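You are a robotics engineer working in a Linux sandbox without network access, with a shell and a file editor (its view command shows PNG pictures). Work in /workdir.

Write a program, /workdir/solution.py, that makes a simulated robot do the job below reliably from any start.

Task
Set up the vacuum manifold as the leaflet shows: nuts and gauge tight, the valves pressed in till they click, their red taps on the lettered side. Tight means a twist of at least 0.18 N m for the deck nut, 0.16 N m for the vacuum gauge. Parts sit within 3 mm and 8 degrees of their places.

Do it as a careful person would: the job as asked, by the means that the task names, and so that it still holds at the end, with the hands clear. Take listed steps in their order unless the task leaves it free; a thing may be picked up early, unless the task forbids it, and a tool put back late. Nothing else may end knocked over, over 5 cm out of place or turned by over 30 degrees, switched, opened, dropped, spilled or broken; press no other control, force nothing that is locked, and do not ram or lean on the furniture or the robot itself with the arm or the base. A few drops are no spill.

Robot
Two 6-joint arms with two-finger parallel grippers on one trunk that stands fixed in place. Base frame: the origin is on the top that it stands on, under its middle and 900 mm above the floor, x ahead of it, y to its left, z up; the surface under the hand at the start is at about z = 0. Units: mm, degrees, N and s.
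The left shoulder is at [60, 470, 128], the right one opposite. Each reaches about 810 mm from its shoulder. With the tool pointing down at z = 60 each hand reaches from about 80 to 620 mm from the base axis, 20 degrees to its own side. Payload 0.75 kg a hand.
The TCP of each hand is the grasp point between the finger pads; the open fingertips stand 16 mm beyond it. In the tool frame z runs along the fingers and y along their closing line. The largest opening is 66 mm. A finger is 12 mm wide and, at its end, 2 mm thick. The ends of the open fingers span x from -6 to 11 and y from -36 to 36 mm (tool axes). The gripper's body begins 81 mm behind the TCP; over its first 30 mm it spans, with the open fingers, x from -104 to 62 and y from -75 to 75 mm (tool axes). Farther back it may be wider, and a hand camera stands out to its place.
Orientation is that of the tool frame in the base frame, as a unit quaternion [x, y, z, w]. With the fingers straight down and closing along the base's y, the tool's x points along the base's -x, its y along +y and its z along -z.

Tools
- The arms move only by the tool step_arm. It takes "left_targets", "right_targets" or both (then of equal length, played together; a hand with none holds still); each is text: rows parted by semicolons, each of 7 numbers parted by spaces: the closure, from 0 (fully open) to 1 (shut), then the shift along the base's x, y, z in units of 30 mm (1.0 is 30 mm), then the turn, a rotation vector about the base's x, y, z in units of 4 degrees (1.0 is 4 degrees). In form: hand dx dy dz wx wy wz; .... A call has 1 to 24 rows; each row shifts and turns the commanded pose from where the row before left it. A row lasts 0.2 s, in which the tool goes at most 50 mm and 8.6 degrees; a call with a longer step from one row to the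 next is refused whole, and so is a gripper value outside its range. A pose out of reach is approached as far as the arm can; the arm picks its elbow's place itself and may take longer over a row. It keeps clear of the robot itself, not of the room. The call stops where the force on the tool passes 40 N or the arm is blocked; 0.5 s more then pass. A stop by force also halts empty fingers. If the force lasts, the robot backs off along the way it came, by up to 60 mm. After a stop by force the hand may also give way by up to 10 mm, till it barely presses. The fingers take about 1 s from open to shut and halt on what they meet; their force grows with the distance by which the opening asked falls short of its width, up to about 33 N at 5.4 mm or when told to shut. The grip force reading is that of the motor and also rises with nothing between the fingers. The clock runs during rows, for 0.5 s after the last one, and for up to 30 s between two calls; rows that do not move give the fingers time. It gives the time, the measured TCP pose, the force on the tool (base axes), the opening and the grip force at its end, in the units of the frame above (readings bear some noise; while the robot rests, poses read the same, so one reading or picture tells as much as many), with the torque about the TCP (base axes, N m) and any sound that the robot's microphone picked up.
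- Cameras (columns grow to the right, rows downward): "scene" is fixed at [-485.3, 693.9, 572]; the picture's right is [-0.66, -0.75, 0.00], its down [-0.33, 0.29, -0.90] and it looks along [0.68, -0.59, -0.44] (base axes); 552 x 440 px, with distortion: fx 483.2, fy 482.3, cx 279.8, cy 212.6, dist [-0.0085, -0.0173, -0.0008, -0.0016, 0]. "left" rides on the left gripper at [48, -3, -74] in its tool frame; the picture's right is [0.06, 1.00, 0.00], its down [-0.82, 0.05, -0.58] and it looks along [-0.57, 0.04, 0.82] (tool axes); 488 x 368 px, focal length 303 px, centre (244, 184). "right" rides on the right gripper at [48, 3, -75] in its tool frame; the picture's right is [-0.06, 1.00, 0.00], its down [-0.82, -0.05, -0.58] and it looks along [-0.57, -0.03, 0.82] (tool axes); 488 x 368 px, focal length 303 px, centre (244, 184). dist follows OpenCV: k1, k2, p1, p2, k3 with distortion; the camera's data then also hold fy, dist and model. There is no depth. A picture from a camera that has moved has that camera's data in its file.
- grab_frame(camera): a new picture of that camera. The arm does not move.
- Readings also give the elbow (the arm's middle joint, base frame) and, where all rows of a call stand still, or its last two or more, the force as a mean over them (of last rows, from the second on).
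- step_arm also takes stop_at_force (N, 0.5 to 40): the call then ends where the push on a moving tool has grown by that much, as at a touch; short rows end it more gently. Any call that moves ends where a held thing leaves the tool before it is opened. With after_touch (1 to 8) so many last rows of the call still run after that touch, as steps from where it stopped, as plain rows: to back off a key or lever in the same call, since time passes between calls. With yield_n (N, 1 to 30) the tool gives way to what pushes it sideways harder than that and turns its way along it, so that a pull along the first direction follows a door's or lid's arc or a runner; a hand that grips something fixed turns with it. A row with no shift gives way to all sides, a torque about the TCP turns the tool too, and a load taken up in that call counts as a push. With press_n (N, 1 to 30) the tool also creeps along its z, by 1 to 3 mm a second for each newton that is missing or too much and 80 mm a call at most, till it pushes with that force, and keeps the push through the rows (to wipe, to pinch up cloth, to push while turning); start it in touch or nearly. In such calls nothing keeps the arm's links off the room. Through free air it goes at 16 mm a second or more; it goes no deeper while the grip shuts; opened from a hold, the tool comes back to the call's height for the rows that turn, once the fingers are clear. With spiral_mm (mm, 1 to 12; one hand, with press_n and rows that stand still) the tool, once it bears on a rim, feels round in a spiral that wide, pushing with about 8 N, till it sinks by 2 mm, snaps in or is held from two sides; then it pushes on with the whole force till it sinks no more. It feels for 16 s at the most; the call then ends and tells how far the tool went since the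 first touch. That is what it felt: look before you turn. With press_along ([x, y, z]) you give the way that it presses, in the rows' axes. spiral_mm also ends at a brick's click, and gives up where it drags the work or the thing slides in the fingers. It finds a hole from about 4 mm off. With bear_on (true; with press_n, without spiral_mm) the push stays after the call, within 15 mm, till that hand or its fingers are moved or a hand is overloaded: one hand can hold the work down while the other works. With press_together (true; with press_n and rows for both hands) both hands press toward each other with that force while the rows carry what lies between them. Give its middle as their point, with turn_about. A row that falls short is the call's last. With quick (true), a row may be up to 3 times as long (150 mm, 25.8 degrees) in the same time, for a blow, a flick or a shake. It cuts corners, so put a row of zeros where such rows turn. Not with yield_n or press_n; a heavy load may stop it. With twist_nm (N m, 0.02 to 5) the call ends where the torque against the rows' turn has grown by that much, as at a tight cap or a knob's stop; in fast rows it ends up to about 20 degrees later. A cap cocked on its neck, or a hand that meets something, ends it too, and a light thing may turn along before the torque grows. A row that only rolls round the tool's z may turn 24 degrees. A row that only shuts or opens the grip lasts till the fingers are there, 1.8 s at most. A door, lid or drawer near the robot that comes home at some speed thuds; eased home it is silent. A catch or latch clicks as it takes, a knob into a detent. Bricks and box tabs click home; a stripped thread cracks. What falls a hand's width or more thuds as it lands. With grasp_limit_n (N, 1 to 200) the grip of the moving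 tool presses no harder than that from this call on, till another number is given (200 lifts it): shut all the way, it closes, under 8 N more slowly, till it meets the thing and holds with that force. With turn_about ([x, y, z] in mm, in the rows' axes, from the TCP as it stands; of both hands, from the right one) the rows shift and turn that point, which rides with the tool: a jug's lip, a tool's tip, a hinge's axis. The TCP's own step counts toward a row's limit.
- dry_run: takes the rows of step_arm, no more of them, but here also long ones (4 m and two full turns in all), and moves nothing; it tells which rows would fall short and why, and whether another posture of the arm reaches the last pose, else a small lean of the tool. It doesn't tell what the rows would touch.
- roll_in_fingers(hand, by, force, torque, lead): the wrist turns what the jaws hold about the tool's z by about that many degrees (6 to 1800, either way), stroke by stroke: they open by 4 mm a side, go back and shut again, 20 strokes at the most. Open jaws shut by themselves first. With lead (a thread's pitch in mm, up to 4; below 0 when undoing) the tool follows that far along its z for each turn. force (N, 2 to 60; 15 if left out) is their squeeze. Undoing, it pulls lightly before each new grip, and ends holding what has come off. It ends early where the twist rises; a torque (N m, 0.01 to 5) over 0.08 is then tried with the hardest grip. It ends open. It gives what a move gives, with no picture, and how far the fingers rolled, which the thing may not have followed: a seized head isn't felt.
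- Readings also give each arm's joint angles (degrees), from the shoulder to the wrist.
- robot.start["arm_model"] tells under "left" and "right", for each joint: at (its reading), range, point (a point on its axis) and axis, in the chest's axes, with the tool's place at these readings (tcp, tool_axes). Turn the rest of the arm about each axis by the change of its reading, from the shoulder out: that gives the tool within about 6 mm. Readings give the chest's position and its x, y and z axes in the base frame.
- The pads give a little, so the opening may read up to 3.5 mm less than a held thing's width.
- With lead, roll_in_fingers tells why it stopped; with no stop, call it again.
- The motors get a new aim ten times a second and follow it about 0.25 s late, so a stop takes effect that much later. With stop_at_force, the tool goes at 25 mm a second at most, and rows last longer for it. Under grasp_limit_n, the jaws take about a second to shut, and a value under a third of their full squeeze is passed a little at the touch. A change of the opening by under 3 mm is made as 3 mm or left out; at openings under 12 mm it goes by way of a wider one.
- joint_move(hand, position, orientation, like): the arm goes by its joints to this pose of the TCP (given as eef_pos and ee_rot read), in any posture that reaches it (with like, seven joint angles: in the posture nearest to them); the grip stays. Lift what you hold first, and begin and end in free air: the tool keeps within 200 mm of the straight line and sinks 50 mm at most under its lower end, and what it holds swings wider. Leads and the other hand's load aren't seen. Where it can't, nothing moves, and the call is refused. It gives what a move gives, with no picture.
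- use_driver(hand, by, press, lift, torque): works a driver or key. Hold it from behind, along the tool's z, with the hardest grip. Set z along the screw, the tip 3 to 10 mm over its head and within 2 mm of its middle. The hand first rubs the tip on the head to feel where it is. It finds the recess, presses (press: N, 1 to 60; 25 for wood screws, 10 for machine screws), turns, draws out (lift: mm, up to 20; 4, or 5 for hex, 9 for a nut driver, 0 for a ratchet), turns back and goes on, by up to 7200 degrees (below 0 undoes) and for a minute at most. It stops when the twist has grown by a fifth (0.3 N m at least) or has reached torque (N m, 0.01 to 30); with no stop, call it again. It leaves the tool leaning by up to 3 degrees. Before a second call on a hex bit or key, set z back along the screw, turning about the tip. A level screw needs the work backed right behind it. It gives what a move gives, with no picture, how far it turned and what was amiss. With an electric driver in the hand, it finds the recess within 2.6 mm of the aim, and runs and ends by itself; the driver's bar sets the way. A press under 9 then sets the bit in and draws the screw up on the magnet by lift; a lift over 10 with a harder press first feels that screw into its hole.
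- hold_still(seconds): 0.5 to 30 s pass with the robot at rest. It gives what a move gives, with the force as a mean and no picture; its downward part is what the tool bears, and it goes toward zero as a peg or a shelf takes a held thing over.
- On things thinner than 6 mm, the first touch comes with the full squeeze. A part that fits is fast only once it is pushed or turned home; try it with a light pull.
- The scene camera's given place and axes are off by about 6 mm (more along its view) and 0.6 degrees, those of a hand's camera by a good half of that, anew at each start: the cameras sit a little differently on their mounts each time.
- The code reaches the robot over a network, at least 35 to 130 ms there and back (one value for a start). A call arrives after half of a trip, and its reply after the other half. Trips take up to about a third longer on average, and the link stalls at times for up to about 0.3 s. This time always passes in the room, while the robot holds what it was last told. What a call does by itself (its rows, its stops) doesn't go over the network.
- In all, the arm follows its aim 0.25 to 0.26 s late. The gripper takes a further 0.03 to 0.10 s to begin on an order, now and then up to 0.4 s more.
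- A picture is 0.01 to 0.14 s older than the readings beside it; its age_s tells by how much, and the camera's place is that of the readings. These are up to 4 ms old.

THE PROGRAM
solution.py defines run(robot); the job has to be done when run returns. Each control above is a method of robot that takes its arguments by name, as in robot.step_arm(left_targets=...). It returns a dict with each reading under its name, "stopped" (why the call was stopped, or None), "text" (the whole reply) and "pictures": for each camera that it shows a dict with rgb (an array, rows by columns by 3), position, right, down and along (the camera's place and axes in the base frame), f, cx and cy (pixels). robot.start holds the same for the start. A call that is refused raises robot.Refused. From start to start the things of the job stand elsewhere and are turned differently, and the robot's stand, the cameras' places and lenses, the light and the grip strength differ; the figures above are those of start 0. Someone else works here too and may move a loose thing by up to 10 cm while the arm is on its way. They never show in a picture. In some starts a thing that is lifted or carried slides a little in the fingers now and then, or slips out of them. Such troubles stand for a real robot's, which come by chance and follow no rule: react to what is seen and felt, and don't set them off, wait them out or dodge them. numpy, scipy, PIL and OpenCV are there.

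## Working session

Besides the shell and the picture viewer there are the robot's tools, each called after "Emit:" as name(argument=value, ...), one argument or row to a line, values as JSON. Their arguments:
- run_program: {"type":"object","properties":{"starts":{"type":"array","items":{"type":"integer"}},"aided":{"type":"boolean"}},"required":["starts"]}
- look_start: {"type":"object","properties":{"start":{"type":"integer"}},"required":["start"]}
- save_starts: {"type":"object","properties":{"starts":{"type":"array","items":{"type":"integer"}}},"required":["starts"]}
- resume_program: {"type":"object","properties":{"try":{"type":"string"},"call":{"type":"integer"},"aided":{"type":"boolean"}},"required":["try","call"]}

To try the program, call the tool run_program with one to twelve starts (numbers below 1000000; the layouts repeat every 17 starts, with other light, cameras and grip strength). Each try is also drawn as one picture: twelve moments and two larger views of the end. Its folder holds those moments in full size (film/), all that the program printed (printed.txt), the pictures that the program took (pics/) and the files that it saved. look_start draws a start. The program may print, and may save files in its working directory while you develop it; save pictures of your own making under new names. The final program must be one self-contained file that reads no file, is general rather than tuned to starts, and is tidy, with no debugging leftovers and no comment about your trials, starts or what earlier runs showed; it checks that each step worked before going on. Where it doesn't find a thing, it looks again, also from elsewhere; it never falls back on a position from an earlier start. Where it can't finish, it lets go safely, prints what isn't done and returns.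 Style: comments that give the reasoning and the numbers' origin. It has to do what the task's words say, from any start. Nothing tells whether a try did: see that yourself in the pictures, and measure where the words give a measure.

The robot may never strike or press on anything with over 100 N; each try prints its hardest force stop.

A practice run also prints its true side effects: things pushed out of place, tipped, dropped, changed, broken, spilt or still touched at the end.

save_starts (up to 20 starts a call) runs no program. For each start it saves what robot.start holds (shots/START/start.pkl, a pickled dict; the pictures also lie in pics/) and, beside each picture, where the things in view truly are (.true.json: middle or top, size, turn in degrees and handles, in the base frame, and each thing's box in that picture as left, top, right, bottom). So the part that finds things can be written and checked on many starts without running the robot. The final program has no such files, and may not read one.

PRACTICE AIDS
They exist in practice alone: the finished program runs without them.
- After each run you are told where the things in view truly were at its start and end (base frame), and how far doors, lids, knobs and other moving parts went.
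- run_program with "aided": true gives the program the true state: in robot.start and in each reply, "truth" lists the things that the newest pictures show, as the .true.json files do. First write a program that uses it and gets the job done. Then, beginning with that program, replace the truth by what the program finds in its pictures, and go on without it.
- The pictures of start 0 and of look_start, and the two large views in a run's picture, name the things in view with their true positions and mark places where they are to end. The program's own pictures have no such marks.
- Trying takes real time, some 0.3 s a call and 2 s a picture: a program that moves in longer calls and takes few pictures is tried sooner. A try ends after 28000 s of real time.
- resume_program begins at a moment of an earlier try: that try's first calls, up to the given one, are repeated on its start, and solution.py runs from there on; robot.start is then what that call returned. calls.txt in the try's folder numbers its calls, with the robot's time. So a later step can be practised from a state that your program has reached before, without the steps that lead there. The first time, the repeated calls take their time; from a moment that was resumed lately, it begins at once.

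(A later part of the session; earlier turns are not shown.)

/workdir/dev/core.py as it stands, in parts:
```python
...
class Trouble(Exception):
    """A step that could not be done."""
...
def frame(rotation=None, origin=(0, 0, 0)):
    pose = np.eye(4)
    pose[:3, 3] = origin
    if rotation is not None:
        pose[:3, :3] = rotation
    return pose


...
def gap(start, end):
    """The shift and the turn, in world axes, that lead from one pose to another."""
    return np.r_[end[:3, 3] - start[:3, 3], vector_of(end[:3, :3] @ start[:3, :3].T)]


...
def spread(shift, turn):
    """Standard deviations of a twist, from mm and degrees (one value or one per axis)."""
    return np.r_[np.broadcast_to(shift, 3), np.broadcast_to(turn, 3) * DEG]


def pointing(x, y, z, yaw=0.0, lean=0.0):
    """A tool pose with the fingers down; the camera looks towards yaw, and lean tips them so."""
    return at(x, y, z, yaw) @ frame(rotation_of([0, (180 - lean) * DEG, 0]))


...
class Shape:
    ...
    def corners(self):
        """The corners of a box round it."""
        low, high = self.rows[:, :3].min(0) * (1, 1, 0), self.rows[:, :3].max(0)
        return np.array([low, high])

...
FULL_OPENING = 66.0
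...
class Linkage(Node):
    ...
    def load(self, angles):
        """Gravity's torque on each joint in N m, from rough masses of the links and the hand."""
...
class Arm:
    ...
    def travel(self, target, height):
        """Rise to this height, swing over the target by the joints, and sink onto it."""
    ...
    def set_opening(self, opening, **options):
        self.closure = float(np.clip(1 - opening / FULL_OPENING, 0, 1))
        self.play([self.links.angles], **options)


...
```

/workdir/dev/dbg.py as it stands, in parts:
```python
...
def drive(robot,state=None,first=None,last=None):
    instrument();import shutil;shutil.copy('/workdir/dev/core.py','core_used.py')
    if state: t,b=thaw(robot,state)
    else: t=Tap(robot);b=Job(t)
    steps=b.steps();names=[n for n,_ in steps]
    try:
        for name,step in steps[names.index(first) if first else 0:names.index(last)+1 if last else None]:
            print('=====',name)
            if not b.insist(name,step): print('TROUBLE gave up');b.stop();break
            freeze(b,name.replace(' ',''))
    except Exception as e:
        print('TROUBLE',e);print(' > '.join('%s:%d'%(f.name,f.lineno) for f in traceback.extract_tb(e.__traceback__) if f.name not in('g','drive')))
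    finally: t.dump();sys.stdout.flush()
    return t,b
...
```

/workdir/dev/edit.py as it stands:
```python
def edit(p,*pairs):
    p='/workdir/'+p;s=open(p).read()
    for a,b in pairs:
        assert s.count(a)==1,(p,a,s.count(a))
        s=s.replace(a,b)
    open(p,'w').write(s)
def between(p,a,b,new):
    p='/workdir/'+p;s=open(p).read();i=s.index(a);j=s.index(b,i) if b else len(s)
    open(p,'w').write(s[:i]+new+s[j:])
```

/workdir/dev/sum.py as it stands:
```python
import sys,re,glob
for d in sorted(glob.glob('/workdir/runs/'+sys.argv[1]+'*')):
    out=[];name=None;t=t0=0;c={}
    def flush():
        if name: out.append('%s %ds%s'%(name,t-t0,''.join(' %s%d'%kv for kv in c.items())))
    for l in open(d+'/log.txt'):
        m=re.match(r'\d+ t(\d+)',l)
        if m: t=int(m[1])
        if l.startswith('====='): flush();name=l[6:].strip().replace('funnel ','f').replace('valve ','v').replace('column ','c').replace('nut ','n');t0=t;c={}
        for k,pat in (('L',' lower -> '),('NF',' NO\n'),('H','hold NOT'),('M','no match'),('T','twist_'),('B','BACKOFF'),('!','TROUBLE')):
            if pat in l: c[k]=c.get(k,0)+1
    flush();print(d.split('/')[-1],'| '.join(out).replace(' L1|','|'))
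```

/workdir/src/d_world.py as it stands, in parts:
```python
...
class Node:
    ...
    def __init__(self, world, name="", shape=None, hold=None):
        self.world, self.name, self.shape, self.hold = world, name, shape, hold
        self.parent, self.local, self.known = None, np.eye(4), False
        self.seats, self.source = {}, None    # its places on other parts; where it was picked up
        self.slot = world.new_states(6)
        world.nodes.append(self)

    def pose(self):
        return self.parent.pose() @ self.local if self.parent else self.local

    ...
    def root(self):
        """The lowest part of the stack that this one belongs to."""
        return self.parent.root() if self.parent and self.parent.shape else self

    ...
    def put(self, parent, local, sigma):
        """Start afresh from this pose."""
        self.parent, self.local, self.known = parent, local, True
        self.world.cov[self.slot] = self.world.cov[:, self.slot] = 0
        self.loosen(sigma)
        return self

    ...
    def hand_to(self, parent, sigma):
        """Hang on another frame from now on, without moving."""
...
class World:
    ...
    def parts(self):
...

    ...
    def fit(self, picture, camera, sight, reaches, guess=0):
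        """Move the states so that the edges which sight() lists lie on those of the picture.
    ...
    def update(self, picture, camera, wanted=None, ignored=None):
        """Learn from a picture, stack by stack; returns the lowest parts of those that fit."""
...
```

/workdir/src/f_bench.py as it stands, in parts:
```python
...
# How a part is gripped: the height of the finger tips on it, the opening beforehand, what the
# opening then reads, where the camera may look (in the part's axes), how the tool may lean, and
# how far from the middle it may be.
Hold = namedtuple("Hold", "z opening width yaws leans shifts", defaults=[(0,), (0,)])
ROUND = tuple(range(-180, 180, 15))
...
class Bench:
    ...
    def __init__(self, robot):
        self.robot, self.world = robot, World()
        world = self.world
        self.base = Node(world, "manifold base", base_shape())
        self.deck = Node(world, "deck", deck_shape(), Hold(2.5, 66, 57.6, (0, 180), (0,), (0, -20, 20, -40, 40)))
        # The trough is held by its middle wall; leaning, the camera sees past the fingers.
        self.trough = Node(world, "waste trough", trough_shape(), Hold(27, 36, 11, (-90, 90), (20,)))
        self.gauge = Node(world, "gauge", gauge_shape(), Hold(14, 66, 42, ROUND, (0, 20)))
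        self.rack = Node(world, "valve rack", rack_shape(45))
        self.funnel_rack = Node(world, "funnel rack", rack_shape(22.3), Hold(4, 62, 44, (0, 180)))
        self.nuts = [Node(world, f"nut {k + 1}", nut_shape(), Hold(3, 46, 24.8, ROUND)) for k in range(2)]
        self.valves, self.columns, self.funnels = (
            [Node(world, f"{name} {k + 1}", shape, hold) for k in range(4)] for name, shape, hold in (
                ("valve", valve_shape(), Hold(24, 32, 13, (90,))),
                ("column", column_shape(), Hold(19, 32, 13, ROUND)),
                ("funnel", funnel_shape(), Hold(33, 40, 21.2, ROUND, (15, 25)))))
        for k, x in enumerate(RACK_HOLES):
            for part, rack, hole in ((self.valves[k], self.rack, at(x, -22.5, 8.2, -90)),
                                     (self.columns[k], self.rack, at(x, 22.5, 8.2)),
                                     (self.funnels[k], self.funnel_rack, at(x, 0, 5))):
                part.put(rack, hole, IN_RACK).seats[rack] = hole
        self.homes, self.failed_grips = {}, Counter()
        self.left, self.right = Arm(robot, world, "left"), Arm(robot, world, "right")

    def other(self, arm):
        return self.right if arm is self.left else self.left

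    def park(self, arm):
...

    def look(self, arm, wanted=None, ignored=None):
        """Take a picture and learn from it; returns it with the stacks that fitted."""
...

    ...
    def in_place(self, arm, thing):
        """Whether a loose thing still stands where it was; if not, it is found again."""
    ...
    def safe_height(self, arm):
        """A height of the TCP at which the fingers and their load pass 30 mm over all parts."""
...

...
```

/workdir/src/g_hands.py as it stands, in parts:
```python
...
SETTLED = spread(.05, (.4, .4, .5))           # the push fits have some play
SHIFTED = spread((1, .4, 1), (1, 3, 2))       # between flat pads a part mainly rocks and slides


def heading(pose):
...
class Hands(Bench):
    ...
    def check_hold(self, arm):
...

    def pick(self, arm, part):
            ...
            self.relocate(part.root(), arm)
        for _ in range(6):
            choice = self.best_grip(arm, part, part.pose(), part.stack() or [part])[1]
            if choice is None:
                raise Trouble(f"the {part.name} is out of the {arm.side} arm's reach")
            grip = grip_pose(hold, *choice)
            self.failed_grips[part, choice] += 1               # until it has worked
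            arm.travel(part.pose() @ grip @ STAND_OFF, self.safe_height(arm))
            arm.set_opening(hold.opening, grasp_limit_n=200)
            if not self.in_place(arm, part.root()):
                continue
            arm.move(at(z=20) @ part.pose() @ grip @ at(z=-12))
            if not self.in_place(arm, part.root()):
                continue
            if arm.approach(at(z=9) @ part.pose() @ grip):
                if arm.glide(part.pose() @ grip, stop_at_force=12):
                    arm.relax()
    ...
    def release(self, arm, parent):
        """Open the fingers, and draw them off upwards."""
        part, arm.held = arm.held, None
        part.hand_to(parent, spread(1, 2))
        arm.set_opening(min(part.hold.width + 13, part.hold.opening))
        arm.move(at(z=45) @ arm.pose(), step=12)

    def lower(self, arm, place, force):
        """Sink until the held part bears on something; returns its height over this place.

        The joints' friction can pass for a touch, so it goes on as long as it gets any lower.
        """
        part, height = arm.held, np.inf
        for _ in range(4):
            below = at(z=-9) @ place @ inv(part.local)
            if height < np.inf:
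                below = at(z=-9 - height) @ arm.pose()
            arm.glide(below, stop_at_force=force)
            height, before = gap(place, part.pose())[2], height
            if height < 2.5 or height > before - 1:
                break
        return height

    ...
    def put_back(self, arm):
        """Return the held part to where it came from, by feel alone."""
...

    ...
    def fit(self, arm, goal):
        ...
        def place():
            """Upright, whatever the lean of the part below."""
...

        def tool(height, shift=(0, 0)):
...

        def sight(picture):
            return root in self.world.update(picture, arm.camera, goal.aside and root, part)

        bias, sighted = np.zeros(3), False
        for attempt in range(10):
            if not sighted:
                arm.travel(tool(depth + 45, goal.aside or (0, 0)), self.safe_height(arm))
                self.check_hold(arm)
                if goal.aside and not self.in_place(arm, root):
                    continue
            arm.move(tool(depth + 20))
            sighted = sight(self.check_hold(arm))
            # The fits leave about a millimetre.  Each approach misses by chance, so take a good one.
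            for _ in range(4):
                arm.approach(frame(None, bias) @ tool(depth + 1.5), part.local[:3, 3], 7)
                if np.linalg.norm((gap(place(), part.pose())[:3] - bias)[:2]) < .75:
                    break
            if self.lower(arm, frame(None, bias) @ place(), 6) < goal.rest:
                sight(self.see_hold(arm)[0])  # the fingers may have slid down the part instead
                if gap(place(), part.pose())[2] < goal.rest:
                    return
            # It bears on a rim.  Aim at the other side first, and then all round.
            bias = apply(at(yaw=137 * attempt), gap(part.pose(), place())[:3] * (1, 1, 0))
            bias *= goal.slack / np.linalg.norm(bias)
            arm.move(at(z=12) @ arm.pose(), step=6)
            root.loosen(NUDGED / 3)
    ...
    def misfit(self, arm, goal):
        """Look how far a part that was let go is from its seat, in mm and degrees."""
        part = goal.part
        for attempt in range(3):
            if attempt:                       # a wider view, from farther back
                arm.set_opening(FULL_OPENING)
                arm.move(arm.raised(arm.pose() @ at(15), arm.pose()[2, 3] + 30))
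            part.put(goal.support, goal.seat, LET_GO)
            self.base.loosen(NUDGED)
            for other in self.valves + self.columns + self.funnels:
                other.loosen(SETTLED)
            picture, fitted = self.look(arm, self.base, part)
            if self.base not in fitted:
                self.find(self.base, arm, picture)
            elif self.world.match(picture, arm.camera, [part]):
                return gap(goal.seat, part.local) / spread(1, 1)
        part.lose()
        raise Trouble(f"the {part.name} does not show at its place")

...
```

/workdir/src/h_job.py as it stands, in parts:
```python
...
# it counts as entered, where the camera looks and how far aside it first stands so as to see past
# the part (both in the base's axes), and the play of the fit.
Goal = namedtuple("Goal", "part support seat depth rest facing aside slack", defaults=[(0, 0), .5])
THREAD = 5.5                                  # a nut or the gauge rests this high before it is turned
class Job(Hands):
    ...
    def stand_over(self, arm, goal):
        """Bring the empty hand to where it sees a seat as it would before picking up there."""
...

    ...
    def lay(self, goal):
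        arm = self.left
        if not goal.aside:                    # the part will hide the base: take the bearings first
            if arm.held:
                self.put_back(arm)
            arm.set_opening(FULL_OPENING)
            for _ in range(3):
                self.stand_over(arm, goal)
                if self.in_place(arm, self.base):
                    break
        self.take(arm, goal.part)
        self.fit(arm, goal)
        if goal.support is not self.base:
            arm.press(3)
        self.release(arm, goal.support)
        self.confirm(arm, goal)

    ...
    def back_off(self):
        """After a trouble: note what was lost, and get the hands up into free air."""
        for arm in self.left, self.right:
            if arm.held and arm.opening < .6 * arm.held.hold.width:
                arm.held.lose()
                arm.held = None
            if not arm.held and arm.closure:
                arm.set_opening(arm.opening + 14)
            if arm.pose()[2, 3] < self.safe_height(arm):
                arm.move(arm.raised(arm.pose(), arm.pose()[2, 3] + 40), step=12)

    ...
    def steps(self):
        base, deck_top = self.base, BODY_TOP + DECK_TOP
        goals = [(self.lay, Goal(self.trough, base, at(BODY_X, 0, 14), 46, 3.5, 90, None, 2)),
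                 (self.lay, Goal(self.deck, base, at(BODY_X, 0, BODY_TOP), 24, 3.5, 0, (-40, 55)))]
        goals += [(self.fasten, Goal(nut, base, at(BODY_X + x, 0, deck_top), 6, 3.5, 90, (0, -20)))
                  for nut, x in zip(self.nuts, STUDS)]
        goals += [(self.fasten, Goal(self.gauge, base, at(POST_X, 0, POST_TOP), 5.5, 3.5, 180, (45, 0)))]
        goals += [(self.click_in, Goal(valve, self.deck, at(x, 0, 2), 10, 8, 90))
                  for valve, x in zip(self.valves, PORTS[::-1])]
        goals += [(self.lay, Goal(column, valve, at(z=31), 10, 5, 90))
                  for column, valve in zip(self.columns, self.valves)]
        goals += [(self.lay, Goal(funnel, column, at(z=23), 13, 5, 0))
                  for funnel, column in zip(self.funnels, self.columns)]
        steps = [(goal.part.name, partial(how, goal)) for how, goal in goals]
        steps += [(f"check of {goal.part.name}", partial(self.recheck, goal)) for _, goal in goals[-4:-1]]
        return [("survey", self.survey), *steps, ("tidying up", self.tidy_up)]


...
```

```bash
cd /workdir; cp -r src src_bak41; cat > /tmp/e1.py <<'EOF'
import sys; sys.path.insert(0,'/workdir/dev')
from edit import *
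edit('src/f_bench.py',
('''# opening then reads, where the camera may look (in the part's axes), how the tool may lean, and
# how far from the middle it may be.
Hold = namedtuple("Hold", "z opening width yaws leans shifts", defaults=[(0,), (0,)])''',
'''# opening then reads, where the camera may look (in the part's axes), how the tool may lean, how
# far from the middle it may be, and the greatest squeeze, which is less for thin-walled parts.
Hold = namedtuple("Hold", "z opening width yaws leans shifts force", defaults=[(0,), (0,), 200])'''),
('Hold(19, 32, 13, ROUND)','Hold(19, 32, 13.5, ROUND, force=18)'),
('Hold(33, 40, 21.2, ROUND, (15, 25))','Hold(33, 40, 22, ROUND, (15, 25), force=18)'))
edit('src/d_world.py',
('''        self.seats, self.source = {}, None    # its places on other parts; where it was picked up
''','''        self.seats, self.source = {}, None    # its places on other parts; where it was picked up
        self.in_hand = None                   # how it sat in the fingers when it was let go
'''))
edit('src/g_hands.py',
('arm.set_opening(hold.opening, grasp_limit_n=200)','arm.set_opening(hold.opening, grasp_limit_n=hold.force)'),
('''        part, arm.held = arm.held, None
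        part.hand_to(parent''','''        part, arm.held = arm.held, None
        part.in_hand = part.local
        part.hand_to(parent'''),
('''    def lower(self, arm, place, force):''','''    def check_empty(self, arm, part):
        """A light part can cling to a finger.  Shutting the fingers tells, and takes hold again."""
        arm.set_opening(0)
        if abs(arm.opening - part.hold.width) < 3:
            arm.held = part.put(arm.tool, part.in_hand, spread(2, 4))
            raise Trouble(f"the {part.name} has clung to the fingers")

    def lower(self, arm, place, force):'''),
('''            if attempt:                       # a wider view, from farther back
''','''            if attempt == 1:
                self.check_empty(arm, part)
            if attempt:                       # a wider view, from farther back
'''),
('''        def sight(picture):
            return root in self.world.update(picture, arm.camera, goal.aside and root, part)

        bias, sighted = np.zeros(3), False
        for attempt in range(10):
            if not sighted:
                arm.travel(tool(depth + 45, goal.aside or (0, 0)), self.safe_height(arm))
                self.check_hold(arm)
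                if goal.aside and not self.in_place(arm, root):
                    continue
''','''        def sight(picture):
            if goal.watched:
                return root in self.look(eye, part)[1]
            return root in self.world.update(picture, arm.camera, root, part)

        eye = self.other(arm) if goal.watched else arm
        bias, sighted = np.zeros(3), False
        for attempt in range(10):
            if not sighted:
                self.park(self.other(arm))
                arm.travel(tool(depth + 45, goal.aside), self.safe_height(arm))
                self.check_hold(arm)
                if goal.watched:
                    eye.travel(root.pose() @ WATCH, self.safe_height(eye))
                if not self.in_place(eye, root):
                    continue
'''),
('''                if np.linalg.norm((gap(place(), part.pose())[:3] - bias)[:2]) < .75:
                    break
''','''                if goal.watched:
                    self.look(eye, part)
                miss = gap(frame(None, bias) @ place(), part.pose())
                if np.linalg.norm([*miss[:2], miss[5] * part.shape.corners()[1, 0]]) < .6 + goal.slack / 3:
                    break
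'''),
('''SHIFTED = spread((1, .4, 1), (1, 3, 2))       # between flat pads a part mainly rocks and slides
''','''SHIFTED = spread((1, .4, 1), (1, 3, 2))       # between flat pads a part mainly rocks and slides
WATCH = pointing(185, 0, 160, 180, 20)        # a hand that looks along the base, 70 mm off the other
'''))
edit('src/h_job.py',
('''# the part (both in the base's axes), and the play of the fit.
Goal = namedtuple("Goal", "part support seat depth rest facing aside slack", defaults=[(0, 0), .5])''',
'''# the part (both in the base's axes), the play of the fit, and whether the other hand has to watch
# because the part fills the view.
Goal = namedtuple("Goal", "part support seat depth rest facing aside slack watched", defaults=[(0, 0), .5, False])'''),
('''        if not goal.aside:                    # the part will hide the base: take the bearings first
            if arm.held:
                self.put_back(arm)
            arm.set_opening(FULL_OPENING)
            for _ in range(3):
                self.stand_over(arm, goal)
                if self.in_place(arm, self.base):
                    break
''',''),
('46, 3.5, 90, None, 2))','46, 12, 90, slack=2, watched=True))'),
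('''        for arm in self.left, self.right:
            with suppress(*self.troubles):
                self.back_off()''','''        for arm in self.right, self.left:
            with suppress(*self.troubles):
                self.back_off()'''))
EOF
python /tmp/e1.py; python dev/build.py
cat > solution.py <<'EOF'
import sys; sys.path.insert(0,'/workdir/dev')
from dbg import *
def run(robot):
    sys.stdout=open('log.txt','w',buffering=1)
    drive(robot,last='waste trough')
EOF
```

```text
(no output)
```

Emit:
run_program(
  starts=[47,49,55,58],
)

```text
start 47: the program ran to its end; ended at 1062 s after 801 calls; force stops 0; side effects: none; picture: runs/042_start47/film.png
truly, at the start (base frame, mm): manifold base middle [217.0, 135.0, 42.0], turned -80.0 degrees; waste trough middle [272.0, -118.0, 22.0], turned -9.0 degrees; manifold deck middle [311.0, 408.0, 6.0], turned 1.0 degrees; spin column middle [218.0, 532.0, 26.0], turned -93.0 degrees; column funnel middle [112.0, -225.0, 34.0], turned -87.0 degrees; spin column middle [263.0, 530.0, 26.0], turned -93.0 degrees; column funnel middle [157.0, -222.0, 34.0], turned -87.0 degrees; spin column middle [307.0, 527.0, 26.0], turned -93.0 degrees; column funnel middle [202.0, -220.0, 34.0], turned -87.0 degrees; spin column middle [352.0, 525.0, 26.0], turned -93.0 degrees; column funnel middle [247.0, -218.0, 34.0], turned -87.0 degrees; deck nut middle [134.0, -327.0, 8.0], turned -59.0 degrees; deck nut middle [276.0, -292.0, 8.0], turned -67.0 degrees; vacuum gauge middle [423.0, -244.0, 18.0], turned -95.0 degrees; luer valve middle [212.0, 487.0, 29.0], turned -93.0 degrees; luer valve middle [257.0, 485.0, 29.0], turned -93.0 degrees
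truly, at the end (base frame, mm): manifold base middle [217.0, 135.0, 42.0], turned -80.0 degrees; waste trough middle [274.0, -119.0, 22.0], turned -9.0 degrees; manifold deck middle [311.0, 408.0, 6.0], turned 1.0 degrees; spin column middle [218.0, 532.0, 26.0], turned -93.0 degrees; column funnel middle [112.0, -225.0, 34.0], turned -87.0 degrees; spin column middle [263.0, 530.0, 26.0], turned -93.0 degrees; column funnel middle [157.0, -222.0, 34.0], turned -87.0 degrees; spin column middle [307.0, 527.0, 26.0], turned -93.0 degrees; column funnel middle [202.0, -220.0, 34.0], turned -87.0 degrees; spin column middle [352.0, 525.0, 26.0], turned -93.0 degrees; column funnel middle [247.0, -218.0, 34.0], turned -87.0 degrees; deck nut middle [134.0, -327.0, 8.0], turned -59.0 degrees; deck nut middle [276.0, -292.0, 8.0], turned -67.0 degrees; vacuum gauge middle [423.0, -244.0, 18.0], turned -95.0 degrees; luer valve middle [212.0, 487.0, 29.0], turned -93.0 degrees; luer valve middle [257.0, 485.0, 29.0], turned -93.0 degrees

start 49: the program ran to its end; ended at 273 s after 193 calls; force stops 0; side effects: none; picture: runs/042_start49/film.png
truly, at the start (base frame, mm): manifold base middle [195.0, 123.0, 42.0], turned -72.0 degrees; waste trough middle [196.0, -127.0, 22.0], turned -2.0 degrees; manifold deck middle [356.0, 372.0, 6.0], turned 3.0 degrees; spin column middle [238.0, 514.0, 26.0], turned -94.0 degrees; column funnel middle [212.0, -196.0, 34.0], turned -102.0 degrees; spin column middle [282.0, 511.0, 26.0], turned -94.0 degrees; column funnel middle [256.0, -205.0, 34.0], turned -102.0 degrees; spin column middle [327.0, 508.0, 26.0], turned -94.0 degrees; column funnel middle [300.0, -215.0, 34.0], turned -102.0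 degrees; spin column middle [372.0, 505.0, 26.0], turned -94.0 degrees; column funnel middle [344.0, -224.0, 34.0], turned -102.0 degrees; deck nut middle [125.0, -186.0, 8.0], turned -71.0 degrees; deck nut middle [143.0, -292.0, 8.0], turned -61.0 degrees; vacuum gauge middle [318.0, -309.0, 18.0], turned -104.0 degrees; luer valve middle [232.0, 469.0, 29.0], turned -94.0 degrees; luer valve middle [277.0, 466.0, 29.0], turned -94.0 degrees
truly, at the end (base frame, mm): manifold base middle [195.0, 123.0, 42.0], turned -72.0 degrees; waste trough middle [185.0, 153.0, 36.0], turned 107.0 degrees; manifold deck middle [356.0, 372.0, 6.0], turned 3.0 degrees; spin column middle [238.0, 514.0, 26.0], turned -94.0 degrees; column funnel middle [212.0, -196.0, 34.0], turned -102.0 degrees; spin column middle [282.0, 511.0, 26.0], turned -94.0 degrees; column funnel middle [256.0, -205.0, 34.0], turned -102.0 degrees; spin column middle [327.0, 508.0, 26.0], turned -94.0 degrees; column funnel middle [300.0, -215.0, 34.0], turned -102.0 degrees; spin column middle [372.0, 505.0, 26.0], turned -94.0 degrees; column funnel middle [344.0, -224.0, 34.0], turned -102.0 degrees; deck nut middle [125.0, -186.0, 8.0], turned -71.0 degrees; deck nut middle [143.0, -292.0, 8.0], turned -61.0 degrees; luer valve middle [232.0, 469.0, 29.0], turned -94.0 degrees; luer valve middle [277.0, 466.0, 29.0], turned -94.0 degrees; luer valve middle [322.0, 463.0, 29.0], turned -94.0 degrees

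start 55: the program ran to its end; ended at 141 s after 82 calls; force stops 0; side effects: none; picture: runs/042_start55/film.png
truly, at the start (base frame, mm): manifold base middle [228.0, 164.0, 42.0], turned -80.0 degrees; waste trough middle [173.0, -115.0, 22.0], turned 12.0 degrees; manifold deck middle [297.0, 392.0, 6.0], turned 0.0 degrees; spin column middle [245.0, 527.0, 26.0], turned -95.0 degrees; column funnel middle [323.0, -211.0, 34.0], turned -89.0 degrees; spin column middle [290.0, 523.0, 26.0], turned -95.0 degrees; column funnel middle [368.0, -210.0, 34.0], turned -89.0 degrees; spin column middle [334.0, 519.0, 26.0], turned -95.0 degrees; column funnel middle [413.0, -210.0, 34.0], turned -89.0 degrees; spin column middle [379.0, 515.0, 26.0], turned -95.0 degrees; column funnel middle [458.0, -209.0, 34.0], turned -89.0 degrees; deck nut middle [122.0, -223.0, 8.0], turned -117.0 degrees; deck nut middle [152.0, -322.0, 8.0], turned -98.0 degrees; vacuum gauge middle [217.0, -213.0, 18.0], turned -54.0 degrees; luer valve middle [238.0, 483.0, 29.0], turned -95.0 degrees; luer valve middle [283.0, 478.0, 29.0], turned -95.0 degrees
truly, at the end (base frame, mm): manifold base middle [228.0, 164.0, 42.0], turned -80.0 degrees; waste trough middle [222.0, 195.0, 36.0], turned 100.0 degrees; manifold deck middle [297.0, 392.0, 6.0], turned 0.0 degrees; spin column middle [245.0, 527.0, 26.0], turned -95.0 degrees; column funnel middle [323.0, -211.0, 34.0], turned -89.0 degrees; spin column middle [290.0, 523.0, 26.0], turned -95.0 degrees; column funnel middle [368.0, -210.0, 34.0], turned -89.0 degrees; spin column middle [334.0, 519.0, 26.0], turned -95.0 degrees; column funnel middle [413.0, -210.0, 34.0], turned -89.0 degrees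; spin column middle [379.0, 515.0, 26.0], turned -95.0 degrees; deck nut middle [122.0, -223.0, 8.0], turned -117.0 degrees; deck nut middle [152.0, -322.0, 8.0], turned -98.0 degrees; vacuum gauge middle [217.0, -213.0, 18.0], turned -54.0 degrees; luer valve middle [238.0, 483.0, 29.0], turned -95.0 degrees; luer valve middle [283.0, 478.0, 29.0], turned -95.0 degrees; luer valve middle [327.0, 474.0, 29.0], turned -95.0 degrees

start 58: the program ran to its end; ended at 182 s after 98 calls; force stops 0; side effects: none; picture: runs/042_start58/film.png
truly, at the start (base frame, mm): manifold base middle [233.0, 101.0, 42.0], turned -91.0 degrees; waste trough middle [275.0, -135.0, 22.0], turned 2.0 degrees; manifold deck middle [245.0, 345.0, 6.0], turned 0.0 degrees; spin column middle [219.0, 507.0, 26.0], turned -89.0 degrees; column funnel middle [206.0, -202.0, 34.0], turned -96.0 degrees; spin column middle [264.0, 508.0, 26.0], turned -89.0 degrees; column funnel middle [250.0, -206.0, 34.0], turned -96.0 degrees; spin column middle [309.0, 509.0, 26.0], turned -89.0 degrees; column funnel middle [295.0, -211.0, 34.0], turned -96.0 degrees; spin column middle [354.0, 510.0, 26.0], turned -89.0 degrees; column funnel middle [340.0, -215.0, 34.0], turned -96.0 degrees; deck nut middle [69.0, -249.0, 8.0], turned -120.0 degrees; deck nut middle [145.0, -230.0, 8.0], turned -102.0 degrees; vacuum gauge middle [434.0, -240.0, 18.0], turned -112.0 degrees; luer valve middle [216.0, 462.0, 29.0], turned -89.0 degrees; luer valve middle [261.0, 463.0, 29.0], turned -89.0 degrees
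truly, at the end (base frame, mm): manifold base middle [233.0, 101.0, 42.0], turned -91.0 degrees; waste trough middle [234.0, 131.0, 36.0], turned 89.0 degrees; manifold deck middle [245.0, 345.0, 6.0], turned 0.0 degrees; spin column middle [219.0, 507.0, 26.0], turned -89.0 degrees; column funnel middle [206.0, -202.0, 34.0], turned -96.0 degrees; spin column middle [264.0, 508.0, 26.0], turned -89.0 degrees; column funnel middle [250.0, -206.0, 34.0], turned -96.0 degrees; spin column middle [309.0, 509.0, 26.0], turned -89.0 degrees; column funnel middle [295.0, -211.0, 34.0], turned -96.0 degrees; spin column middle [354.0, 510.0, 26.0], turned -89.0 degrees; deck nut middle [69.0, -249.0, 8.0], turned -120.0 degrees; deck nut middle [145.0, -230.0, 8.0], turned -102.0 degrees; vacuum gauge middle [434.0, -240.0, 18.0], turned -112.0 degrees; luer valve middle [216.0, 462.0, 29.0], turned -89.0 degrees; luer valve middle [261.0, 463.0, 29.0], turned -89.0 degrees; luer valve middle [306.0, 464.0, 29.0], turned -89.0 degrees
```

```bash
cd /workdir; python dev/sum.py 042; for s in 47 49; do echo $s; awk '/===== waste trough/{f=1} f' runs/042_start$s/log.txt | cut -c1-150 | head -60; done
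```

```text
042_start47 survey 45s NF8| waste trough 1009s L61 B6 !1
042_start49 survey 44s NF7| waste trough 229s L12 B1
042_start55 survey 43s NF7| waste trough 98s L3
042_start58 survey 37s NF5| waste trough 145s L2 B1 M1 NF1
47
===== waste trough
17 t55 l look trough:0.84/510 frack:0.76/268 n1:0.85/55
19 t57 l look trough:0.84/376 frack:0.67/229 n1:0.89/64
24 t64 l approach miss [-0.03 -0.08  1.18 -0.12  0.07  0.08]
25 t66 l stop_a=12 tips [ 268.95 -121.79   28.62] F [-0.6  3.   4. ] Tz -0.06 j6 40 w 36.0  
27 t68 l PICKED waste trough w 11.0 heading -100 lean 20
29 t70 l hold waste trough:149/210 0.63 in tool [13.67  1.53 41.92] tilt 21.0 w 11.0
32 t78 l hold waste trough:165/213 0.63 in tool [13.28  0.7  41.89] tilt 19.8 w 11.0
34 t82 r look base:0.87/662 vrack:0.69/245 trough:0.66/219 deck:0.78/167
36 t85 l hold waste trough:171/212 0.66 in tool [12.86 -0.56 42.7 ] tilt 19.9 w 11.0
37 t82 r look base:0.79/556 vrack:0.72/323 trough:0.67/238 deck:0.81/192
42 t94 l approach miss [ 0.12 -0.15  0.84 -0.03  0.03 -0.12]
43 t82 r look vrack:0.71/323 trough:0.71/243 deck:0.92/194
44 t97 l stop_a=6 tips [212.42 163.82  86.77] F [-0.3  2.1 -0.9] Tz -0.08 j6 -92 w 11.4 row 4: F  
45 t98 l stop_a=6 tips [212.19 165.8   86.5 ] F [ 0.2  2.4 -2.5] Tz -0.13 j6 -92 w 11.4 row 4: F  
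45 t98 l lower -> height 43.5 miss [-0.48  1.62]
48 t101 l hold waste trough:177/209 0.71 in tool [12.66  0.04 43.39] tilt 19.8 w 11.2
49 t82 r look base:0.86/538 vrack:0.71/326 trough:0.66/246 deck:0.88/190
54 t109 l approach miss [-0.09  0.3   0.17 -0.11 -0.19 -0.13]
55 t82 r look base:0.85/541 vrack:0.70/327 trough:0.69/249 deck:0.90/196
56 t111 l stop_a=6 tips [212.32 163.49  88.52] F [-1.5  5.3 -3.2] Tz -0.09 j6 -92 w 11.4 row 3: F  
57 t113 l stop_a=6 tips [212.4  162.96  88.64] F [-1.1  3.5 -1.3] Tz -0.07 j6 -92 w 11.4 row 4: F  
57 t113 l lower -> height 45.8 miss [-0.7  2.2]
60 t116 l hold waste trough:176/209 0.71 in tool [12.82 -0.09 43.31] tilt 19.9 w 11.2
61 t82 r look base:0.84/536 vrack:0.71/324 trough:0.67/242 deck:0.90/186
66 t124 l approach miss [-0.34  0.07  0.43 -0.06 -0.27 -0.12]
67 t82 r look base:0.81/543 vrack:0.72/329 trough:0.70/246 deck:0.93/190
68 t126 l stop_a=6 tips [213.08 166.03  89.2 ] F [-0.6  4.  -2.8] Tz -0.12 j6 -93 w 11.4 row 4: F  
69 t128 l stop_a=6 tips [213.06 165.7   89.21] F [-0.1 -0.2 -0.1] Tz -0.11 j6 -93 w 11.4 row 4: F  
69 t128 l lower -> height 45.9 miss [-0.07  1.28]
72 t130 l hold waste trough:180/210 0.73 in tool [13.09 -0.09 43.63] tilt 20.2 w 11.2
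73 t82 r look base:0.82/543 vrack:0.71/318 trough:0.69/243 deck:0.90/182
78 t138 l approach miss [ 0.25  0.11  0.84 -0.06  0.07 -0.13]
79 t82 r look base:0.85/540 vrack:0.71/334 trough:0.68/251 deck:0.94/195
80 t141 l stop_a=6 tips [210.6  163.5   90.91] F [-0.1  1.5 -1.4] Tz -0.14 j6 -94 w 11.2 row 3: F  
81 t142 l stop_a=6 tips [210.01 163.95  91.09] F [ 0.2  2.2 -2.6] Tz -0.08 j6 -94 w 11.2 row 4: F  
81 t142 l lower -> height 47.4 miss [-0.52  1.28]
84 t145 l hold waste trough:171/210 0.70 in tool [13.31 -0.43 43.71] tilt 20.5 w 11.2
85 t82 r look base:0.82/547 vrack:0.69/332 trough:0.69/239 deck:0.92/186
90 t153 l approach miss [-0.31 -0.04  0.8  -0.36 -0.12 -0.03]
91 t82 r look base:0.84/557 vrack:0.69/328 trough:0.70/243 deck:0.91/187
92 t156 l stop_a=6 tips [214.15 163.96  90.8 ] F [-0.9  3.7 -1.4] Tz -0.11 j6 -93 w 11.2 row 4: F  
93 t157 l stop_a=6 tips [213.94 164.1   90.78] F [-0.3  1.9 -1.3] Tz -0.15 j6 -93 w 11.2 row 3: F  
93 t157 l lower -> height 47.0 miss [-0.7   0.55]
96 t160 l hold waste trough:176/210 0.70 in tool [13.41 -0.47 43.66] tilt 20.5 w 11.2
97 t82 r look base:0.83/542 vrack:0.68/319 trough:0.66/242 deck:0.93/183
102 t168 l approach miss [ 0.39 -0.54  0.3  -0.26 -0.1   0.18]
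103 t82 r look base:0.83/556 vrack:0.71/329 trough:0.71/243 deck:0.92/190
104 t170 l stop_a=6 tips [213.8  165.1   89.78] F [ 0.2  2.  -2.1] Tz -0.11 j6 -93 w 11.2 row 4: F  
105 t172 l stop_a=6 tips [213.43 165.94  89.65] F [-0.6  4.5 -2.3] Tz -0.1 j6 -93 w 11.2 row 4: F  
105 t172 l lower -> height 46.2 miss [-0.4   1.52]
108 t174 l hold waste trough:171/209 0.69 in tool [13.46 -0.31 43.55] tilt 20.6 w 11.2
109 t82 r look base:0.83/540 vrack:0.68/326 trough:0.67/250 deck:0.90/189
114 t182 l approach miss [-0.19 -0.27  0.31 -0.06 -0.21  0.02]
115 t82 r look base:0.84/531 vrack:0.69/331 trough:0.63/249 deck:0.85/196
116 t185 l stop_a=6 tips [210.84 161.81  91.01] F [-0.4  1.9 -0.6] Tz -0.1 j6 -94 w 11.2 row 3: F  
117 t186 l stop_a=6 tips [210.73 161.95  91.  ] F [-1.2  1.9 -1.2] Tz -0.1 j6 -94 w 11.2 row 3: F  
117 t186 l lower -> height 47.4 miss [-0.32  0.29]
120 t189 l hold waste trough:176/209 0.64 in tool [13.62 -0.62 43.46] tilt 20.8 w 11.2
121 t82 r look base:0.85/540 vrack:0.66/320 trough:0.71/242 deck:0.92/186
49
===== waste trough
17 t55 l look trough:0.84/444 frack:0.67/193 n2:0.78/44
19 t57 l look trough:0.85/382 frack:0.79/196 n2:0.77/53
24 t63 l approach miss [ 0.45  0.27 -0.93 -0.04 -0.17  0.01]
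25 t65 l stop_a=12 tips [ 195.85 -130.39   30.17] F [ 1.5 -1.5  3.3] Tz 0.01 j6 15 w 35.9  
27 t66 l PICKED waste trough w 11.3 heading -91 lean 20
29 t68 l hold waste trough:144/219 0.65 in tool [14.03  2.77 42.65] tilt 20.9 w 11.3
32 t76 l hold waste trough:181/225 0.76 in tool [13.75  1.4  43.57] tilt 19.8 w 11.3
34 t80 r look base:0.88/638 vrack:0.68/295 trough:0.61/221 deck:0.86/124
36 t82 l hold waste trough:190/225 0.87 in tool [14.81 -0.83 44.56] tilt 20.2 w 11.3
37 t80 r look base:0.88/561 vrack:0.67/260 trough:0.67/239 deck:0.91/118
42 t90 l approach miss [-0.56  0.46  0.41 -0.21  0.08  0.07]
43 t80 r look base:0.71/562 vrack:0.67/268 trough:0.68/242 deck:0.96/115
44 t92 l stop_a=6 tips [186.94 155.98  87.35] F [ 0.8  3.3 -3.1] Tz -0.12 j6 -110 w 11.3 row 5: F  
45 t93 l stop_a=6 tips [187.02 156.73  87.46] F [ 0.7  2.7 -1.9] Tz -0.13 j6 -110 w 11.3 row 4: F  
45 t93 l lower -> height 43.0 miss [0.13 3.15]
48 t96 l hold waste trough:176/224 0.81 in tool [15.13 -0.13 43.87] tilt 20.8 w 11.3
49 t80 r look base:0.90/553 vrack:0.69/264 trough:0.65/247 deck:0.92/119
54 t104 l approach miss [ 0.39 -0.97  0.65 -0.29 -0.27 -0.41]
55 t80 r look base:0.89/549 vrack:0.69/258 trough:0.65/250 deck:0.96/119
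56 t106 l stop_a=6 tips [187.55 151.33  91.9 ] F [-0.6  1.4 -1.4] Tz -0.14 j6 -112 w 11.3 row 3: F  
57 t107 l stop_a=6 tips [186.31 152.18  91.69] F [ 0.4 -0.8  1.7] Tz 0.09 j6 -112 w 11.3 row 4: F  
57 t107 l lower -> height 47.3 miss [-0.9   0.87]
60 t110 l hold waste trough:185/224 0.87 in tool [15.47 -0.21 43.34] tilt 21.2 w 11.3
61 t80 r look base:0.89/560 vrack:0.71/257 trough:0.67/240 deck:0.94/118
66 t117 l approach miss [-0.12  0.72  0.88 -0.2  -0.04 -0.13]
67 t80 r look base:0.91/558 vrack:0.69/260 trough:0.64/241 deck:0.95/117
68 t120 l stop_a=6 tips [185.55 153.53  91.66] F [ 0.   3.  -0.1] Tz -0.11 j6 -112 w 11.3 row 4: F  
69 t121 l stop_a=6 tips [185.01 154.22  91.78] F [ 0.8  4.4 -0.9] Tz -0.02 j6 -112 w 11.3 row 3: F  
69 t121 l lower -> height 47.6 miss [-0.37  1.13]
72 t124 l hold waste trough:190/224 0.91 in tool [15.7  -0.27 43.23] tilt 21.5 w 11.3
73 t80 r look base:0.89/559 vrack:0.72/262 trough:0.68/238 deck:0.93/118
78 t132 l approach miss [ 0.02 -0.5   0.46  0.19 -0.05 -0.1 ]
79 t80 r look base:0.90/549 vrack:0.71/259 trough:0.67/245 deck:0.90/118
80 t134 l stop_a=6 tips [185.79 151.5   92.09] F [-0.2  6.3 -2.2] Tz -0.06 j6 -112 w 11.3 row 3: F  
81 t135 l stop_a=6 tips [185.69 151.39  92.09] F [-0.4  3.8 -0.7] Tz -0.13 j6 -112 w 11.3 row 4: F  
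81 t135 l lower -> height 47.8 miss [-0.68  0.14]
84 t138 l hold waste trough:179/219 0.87 in tool [16.05 -0.39 43.15] tilt 22.0 w 11.3
85 t80 r look base:0.91/559 vrack:0.67/260 trough:0.67/238 deck:0.84/118
90 t145 l approach miss [ 0.48 -0.57  1.67 -0.36  0.09 -0.18]
91 t80 r look base:0.89/552 vrack:0.68/265 trough:0.65/248 deck:0.83/121
92 t149 l stop_a=6 tips [188.22 152.24  72.58] F [-0.6 -0.3 -1. ] Tz -0.06 j6 -114 w 14.4 row 12: F  
93 t151 l stop_a=6 tips [188.56 151.4   72.58] F [1.4 0.  0.8] Tz -0.12 j6 -114 w 14.4 row 4: F  
93 t151 l lower -> height 28.2 miss [ 2.21 -3.95]
96 t153 l hold waste trough:167/214 0.80 in tool [16.2  -0.23 41.74] tilt 22.9 w 11.3
97 t80 r look base:0.89/557 vrack:0.66/268 trough:0.65/240 deck:0.87/119
102 t160 l approach miss [ 0.04  0.19  1.22 -0.44 -0.19 -0.07]
103 t80 r look base:0.89/547 vrack:0.68/267 trough:0.64/249 deck:0.90/120
104 t163 l stop_a=6 tips [188.82 152.22  90.32] F [-0.3  1.3 -1.2] Tz -0.13 j6 -114 w 11.3 row 3: F  
105 t164 l stop_a=6 tips [188.75 154.37  90.54] F [ 0.9  5.3 -1.7] Tz -0.12 j6 -114 w 11.3 row 4: F  
105 t164 l lower -> height 47.4 miss [0.   2.63]
108 t167 l hold waste trough:173/214 0.84 in tool [16.41 -0.29 41.45] tilt 23.2 w 11.3
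109 t80 r look base:0.88/554 vrack:0.66/269 trough:0.66/239 deck:0.90/120
114 t174 l approach miss [-0.37 -0.19  1.25 -0.19 -0.12  0.1 ]
115 t80 r look base:0.88/573 vrack:0.68/271 trough:0.66/244 deck:0.90/121
116 t176 l stop_a=6 tips [184.78 153.06  90.52] F [ 0.   1.8 -1.5] Tz -0.14 j6 -115 w 11.3 row 3: F  
117 t177 l stop_a=6 tips [184.33 154.45  90.54] F [ 0.5 -1.5  1.4] Tz 0.08 j6 -115 w 11.3 row 4: F  
117 t177 l lower -> height 47.6 miss [-1.09  1.39]
120 t180 l hold waste trough:167/213 0.83 in tool [16.78 -0.35 41.28] tilt 23.9 w 11.3
121 t80 r look base:0.87/553 vrack:0.67/271 trough:0.67/241 deck:0.91/121
```

```bash
cd /workdir; python - <<'EOF'
import cv2,numpy as np
ims=[]
for r,n in (('47',55),('49',55),('55',43),('47',34)):
    import glob
    f=sorted(glob.glob(f'runs/042_start{r}/o00{n}*.jpg')) or sorted(glob.glob(f'runs/042_start{r}/o004*.jpg'))
    im=cv2.imread(f[0]);ims.append(cv2.resize(im[130:560,230:750],None,fx=1.5,fy=1.5,interpolation=cv2.INTER_CUBIC))
cv2.imwrite('dev/m.png',np.vstack([np.hstack(ims[:2]),np.hstack(ims[2:])]))
EOF
```

```text
(no output)
```

View /workdir/dev/m.png

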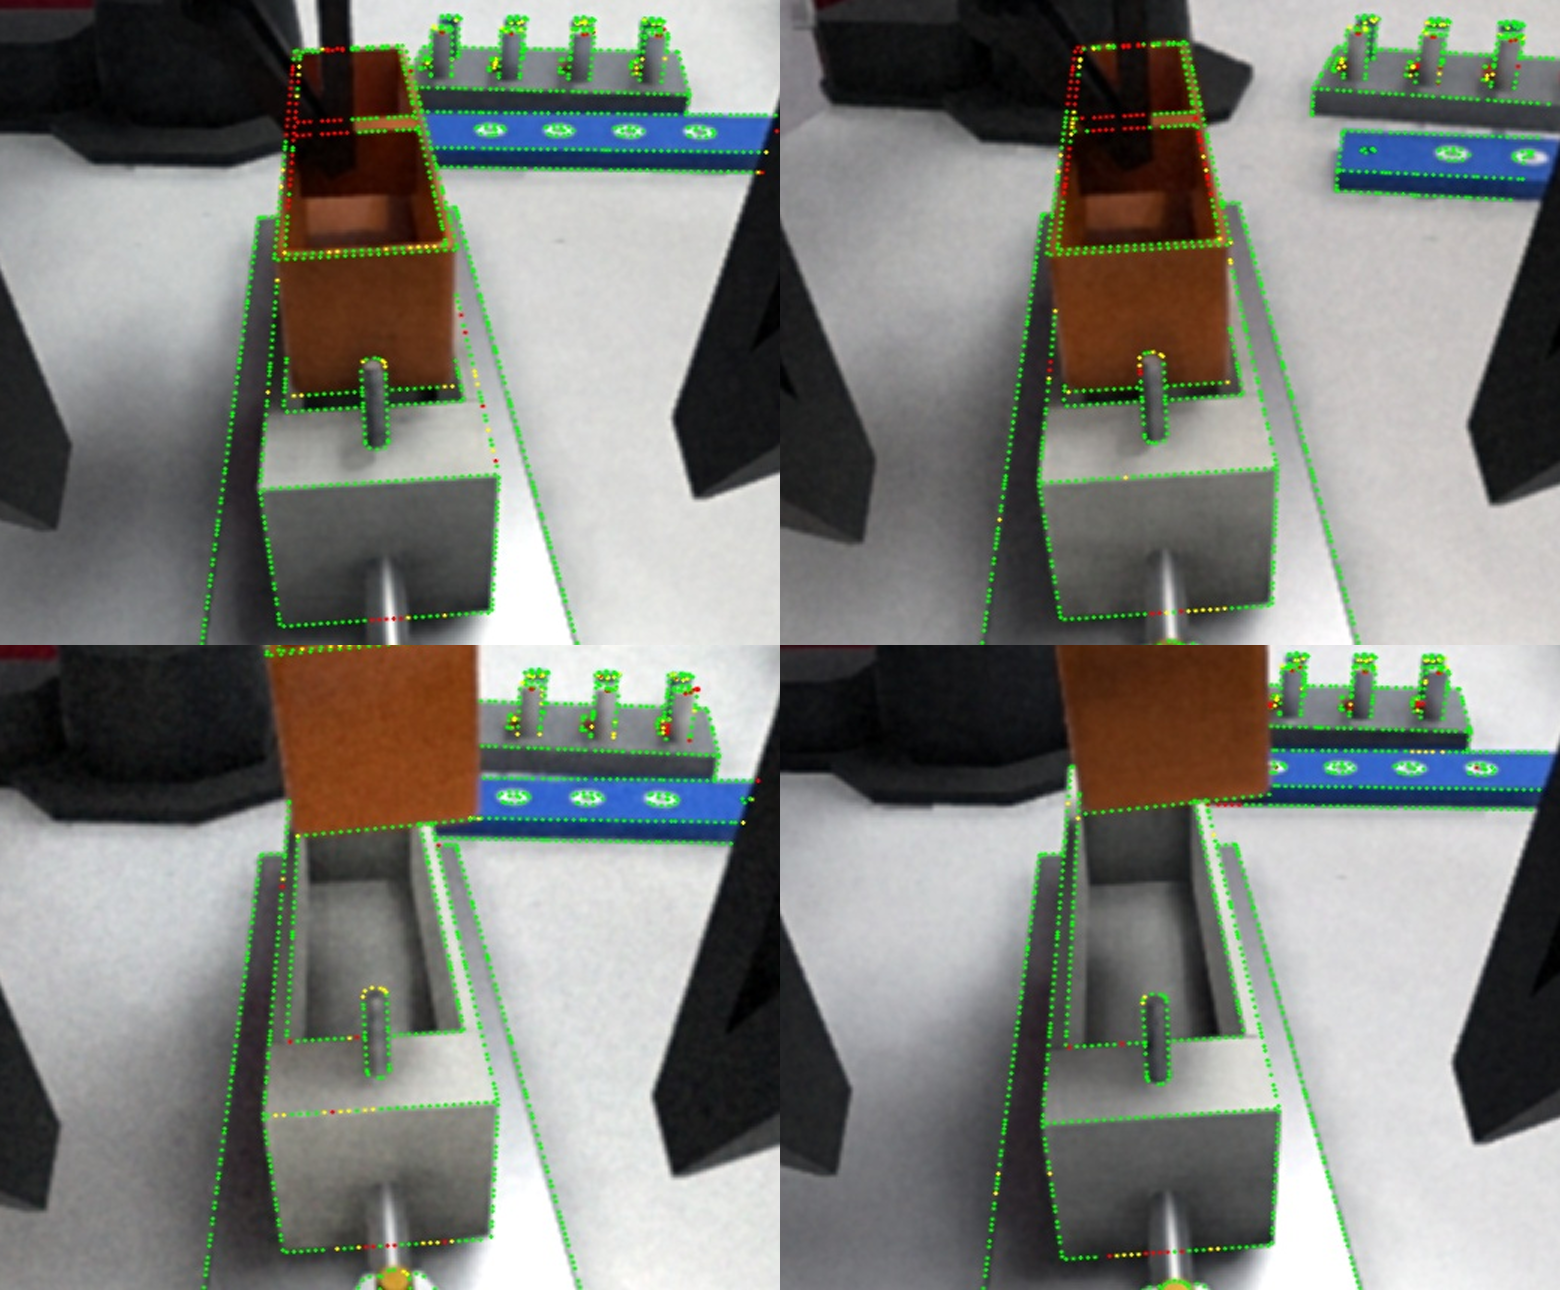

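```bash
cd /workdir; grep -h "SEAT waste" runs/0[34]*/log.txt | sed 's/.*\[\(.*\)\].*/\1/' | awk '{printf "%s %s %s yaw %s | ", $1,$2,$3,$6} END{print ""}'; python - <<'EOF'
import json,glob
f=sorted(glob.glob('/workdir/shots/*/pics/*scene.true.json')+glob.glob('/workdir/shots/*/*scene.true.json'))
for g in f[:3]:
    d=json.load(open(g))
    for t in (d if isinstance(d,list) else d.get('things',[])):
        if 'trough' in str(t) or 'base' in str(t.get('name')): print(t)
EOF
for s in 55 58; do awk '/===== waste trough/{f=1} f' runs/042_start$s/log.txt | grep -E "lower|stop_a=6|SEAT|BACK"| cut -c1-150; done; grep -E "lower|SEAT|BACK" runs/042_start49/log.txt | tail -5
```

```text
-0.02 0.55 0.27 yaw -0.04 | 0.38 -1.23 0.14 yaw -0.04 | -0.82 -0.82 0.43 yaw 0.03 | 0.24 1.08 0.3 yaw -0.18 | 0.6 0.62 0.2 yaw -0.32 | 0.5 1.26 0.84 yaw 0.39 | 0.6 -0.43 0.03 yaw -0.14 | -0.28 -1.27 0.03 yaw -0.01 | -0.8 -0.33 0.11 yaw -0.02 | -0.33 -0.86 0.42 yaw 0.21 | 0.04 0.54 0.55 yaw 0. | -1.17 -1.5 0.29 yaw 0.03 | -0.44 -0.48 0.38 yaw -0.43 | -1. -0.99 0.14 yaw -0.29 | -0.39 0.65 0.41 yaw -0.56 | 
{'name': 'manifold base', 'centre': [272.0, 159.0, 42.0], 'size': [330.0, 100.0, 84.0], 'yaw': -104.0, 'tilt': 0, 'foot_top_z': [0.0, 84.0], 'box': [161, 222, 312, 290]}
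{'name': 'waste trough', 'centre': [259.0, -90.0, 22.0], 'size': [177.0, 45.0, 43.0], 'yaw': 28.0, 'tilt': 0, 'foot_top_z': [0.0, 43.0], 'box': [285, 208, 357, 241]}
{'name': 'manifold base', 'centre': [246.0, 137.0, 42.0], 'size': [330.0, 100.0, 84.0], 'yaw': -79.0, 'tilt': 0, 'foot_top_z': [0.0, 84.0], 'box': [211, 192, 289, 277]}
{'name': 'waste trough', 'centre': [284.0, -114.0, 22.0], 'size': [177.0, 45.0, 43.0], 'yaw': 8.0, 'tilt': 0, 'foot_top_z': [0.0, 43.0], 'box': [263, 165, 316, 198]}
{'name': 'manifold base', 'centre': [239.0, 86.0, 42.0], 'size': [330.0, 100.0, 84.0], 'yaw': -84.0, 'tilt': 0, 'foot_top_z': [0.0, 84.0], 'box': [246, 189, 347, 291]}
{'name': 'waste trough', 'centre': [205.0, -139.0, 22.0], 'size': [177.0, 45.0, 43.0], 'yaw': 3.0, 'tilt': 0, 'foot_top_z': [0.0, 43.0], 'box': [328, 171, 397, 219]}
53 t103 l stop_a=6 tips [227.16 194.67  83.2 ] F [-0.3  1.  -2.2] Tz -0.06 j6 -94 w 11.3 row 5: F  
54 t105 l stop_a=6 tips [225.7  196.29  83.16] F [ 0.4  2.1 -0.9] Tz -0.11 j6 -94 w 11.3 row 4: F  
54 t105 l lower -> height 41.5 miss [-0.95  2.39]
65 t118 l stop_a=6 tips [227.59 192.63  86.79] F [ 0.3  0.8 -1.1] Tz -0.11 j6 -94 w 11.3 row 4: F  
66 t120 l stop_a=6 tips [226.89 193.17  86.57] F [-0.8  1.5 -0.3] Tz -0.09 j6 -94 w 11.3 row 4: F  
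66 t120 l lower -> height 45.1 miss [-0.57  1.77]
77 t136 l stop_a=6 tips [226.58 190.19  42.42] F [ 0.7  0.4 -3. ] Tz -0.1 j6 -98 w 11.3 row 21: F  
77 t136 l lower -> height 0.9 miss [-0.62 -1.2 ]
82 t141 l SEAT waste trough:310/380 0.84 [-1.   -0.99  0.14 -0.32  0.09 -0.29] base (230.5 159.2 0.1 yaw -80.4 tilt 0.1)
30 t74 r stop_a=6 tips [ 172.41 -114.53   27.62] F [ 0.9  2.7 -1.5] Tz -0.05 j6 -31 w 11.2 row 10: F  
30 t74 r lower -> height 0.7 miss [2.69 3.75]
waste trough: the waste trough slipped out of the fingers BACKOFF insist:1687 > lay:1596 > take:1441 > lift:1341 > move:1007 > follow:990 > play:976 >
93 t178 l stop_a=6 tips [243.9  129.94  45.59] F [ 0.8 -1.8  0.6] Tz -0.01 j6 -89 w 11.2 row 22: F  
93 t178 l lower -> height 0.0 miss [ 0.97 -2.7 ]
98 t182 l SEAT waste trough:324/427 0.76 [-0.39  0.65  0.41  1.03 -0.3  -0.56] base (239.0 101.1 0.1 yaw -90.0 tilt 0.0)
153 t219 l lower -> height 47.3 miss [-0.08  0.64]
waste trough: the waste trough does not go into its place BACKOFF insist:1687 > lay:1597 > fit:1494
171 t244 l lower -> height 43.6 miss [-0.61  2.42]
188 t268 l lower -> height 1.0 miss [-0.07 -0.74]
193 t273 l SEAT waste trough:355/391 0.90 [-0.44 -0.48  0.38  0.26  0.39 -0.43] base (192.7 121.5 0.0 yaw -72.1 tilt 0.1)
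```

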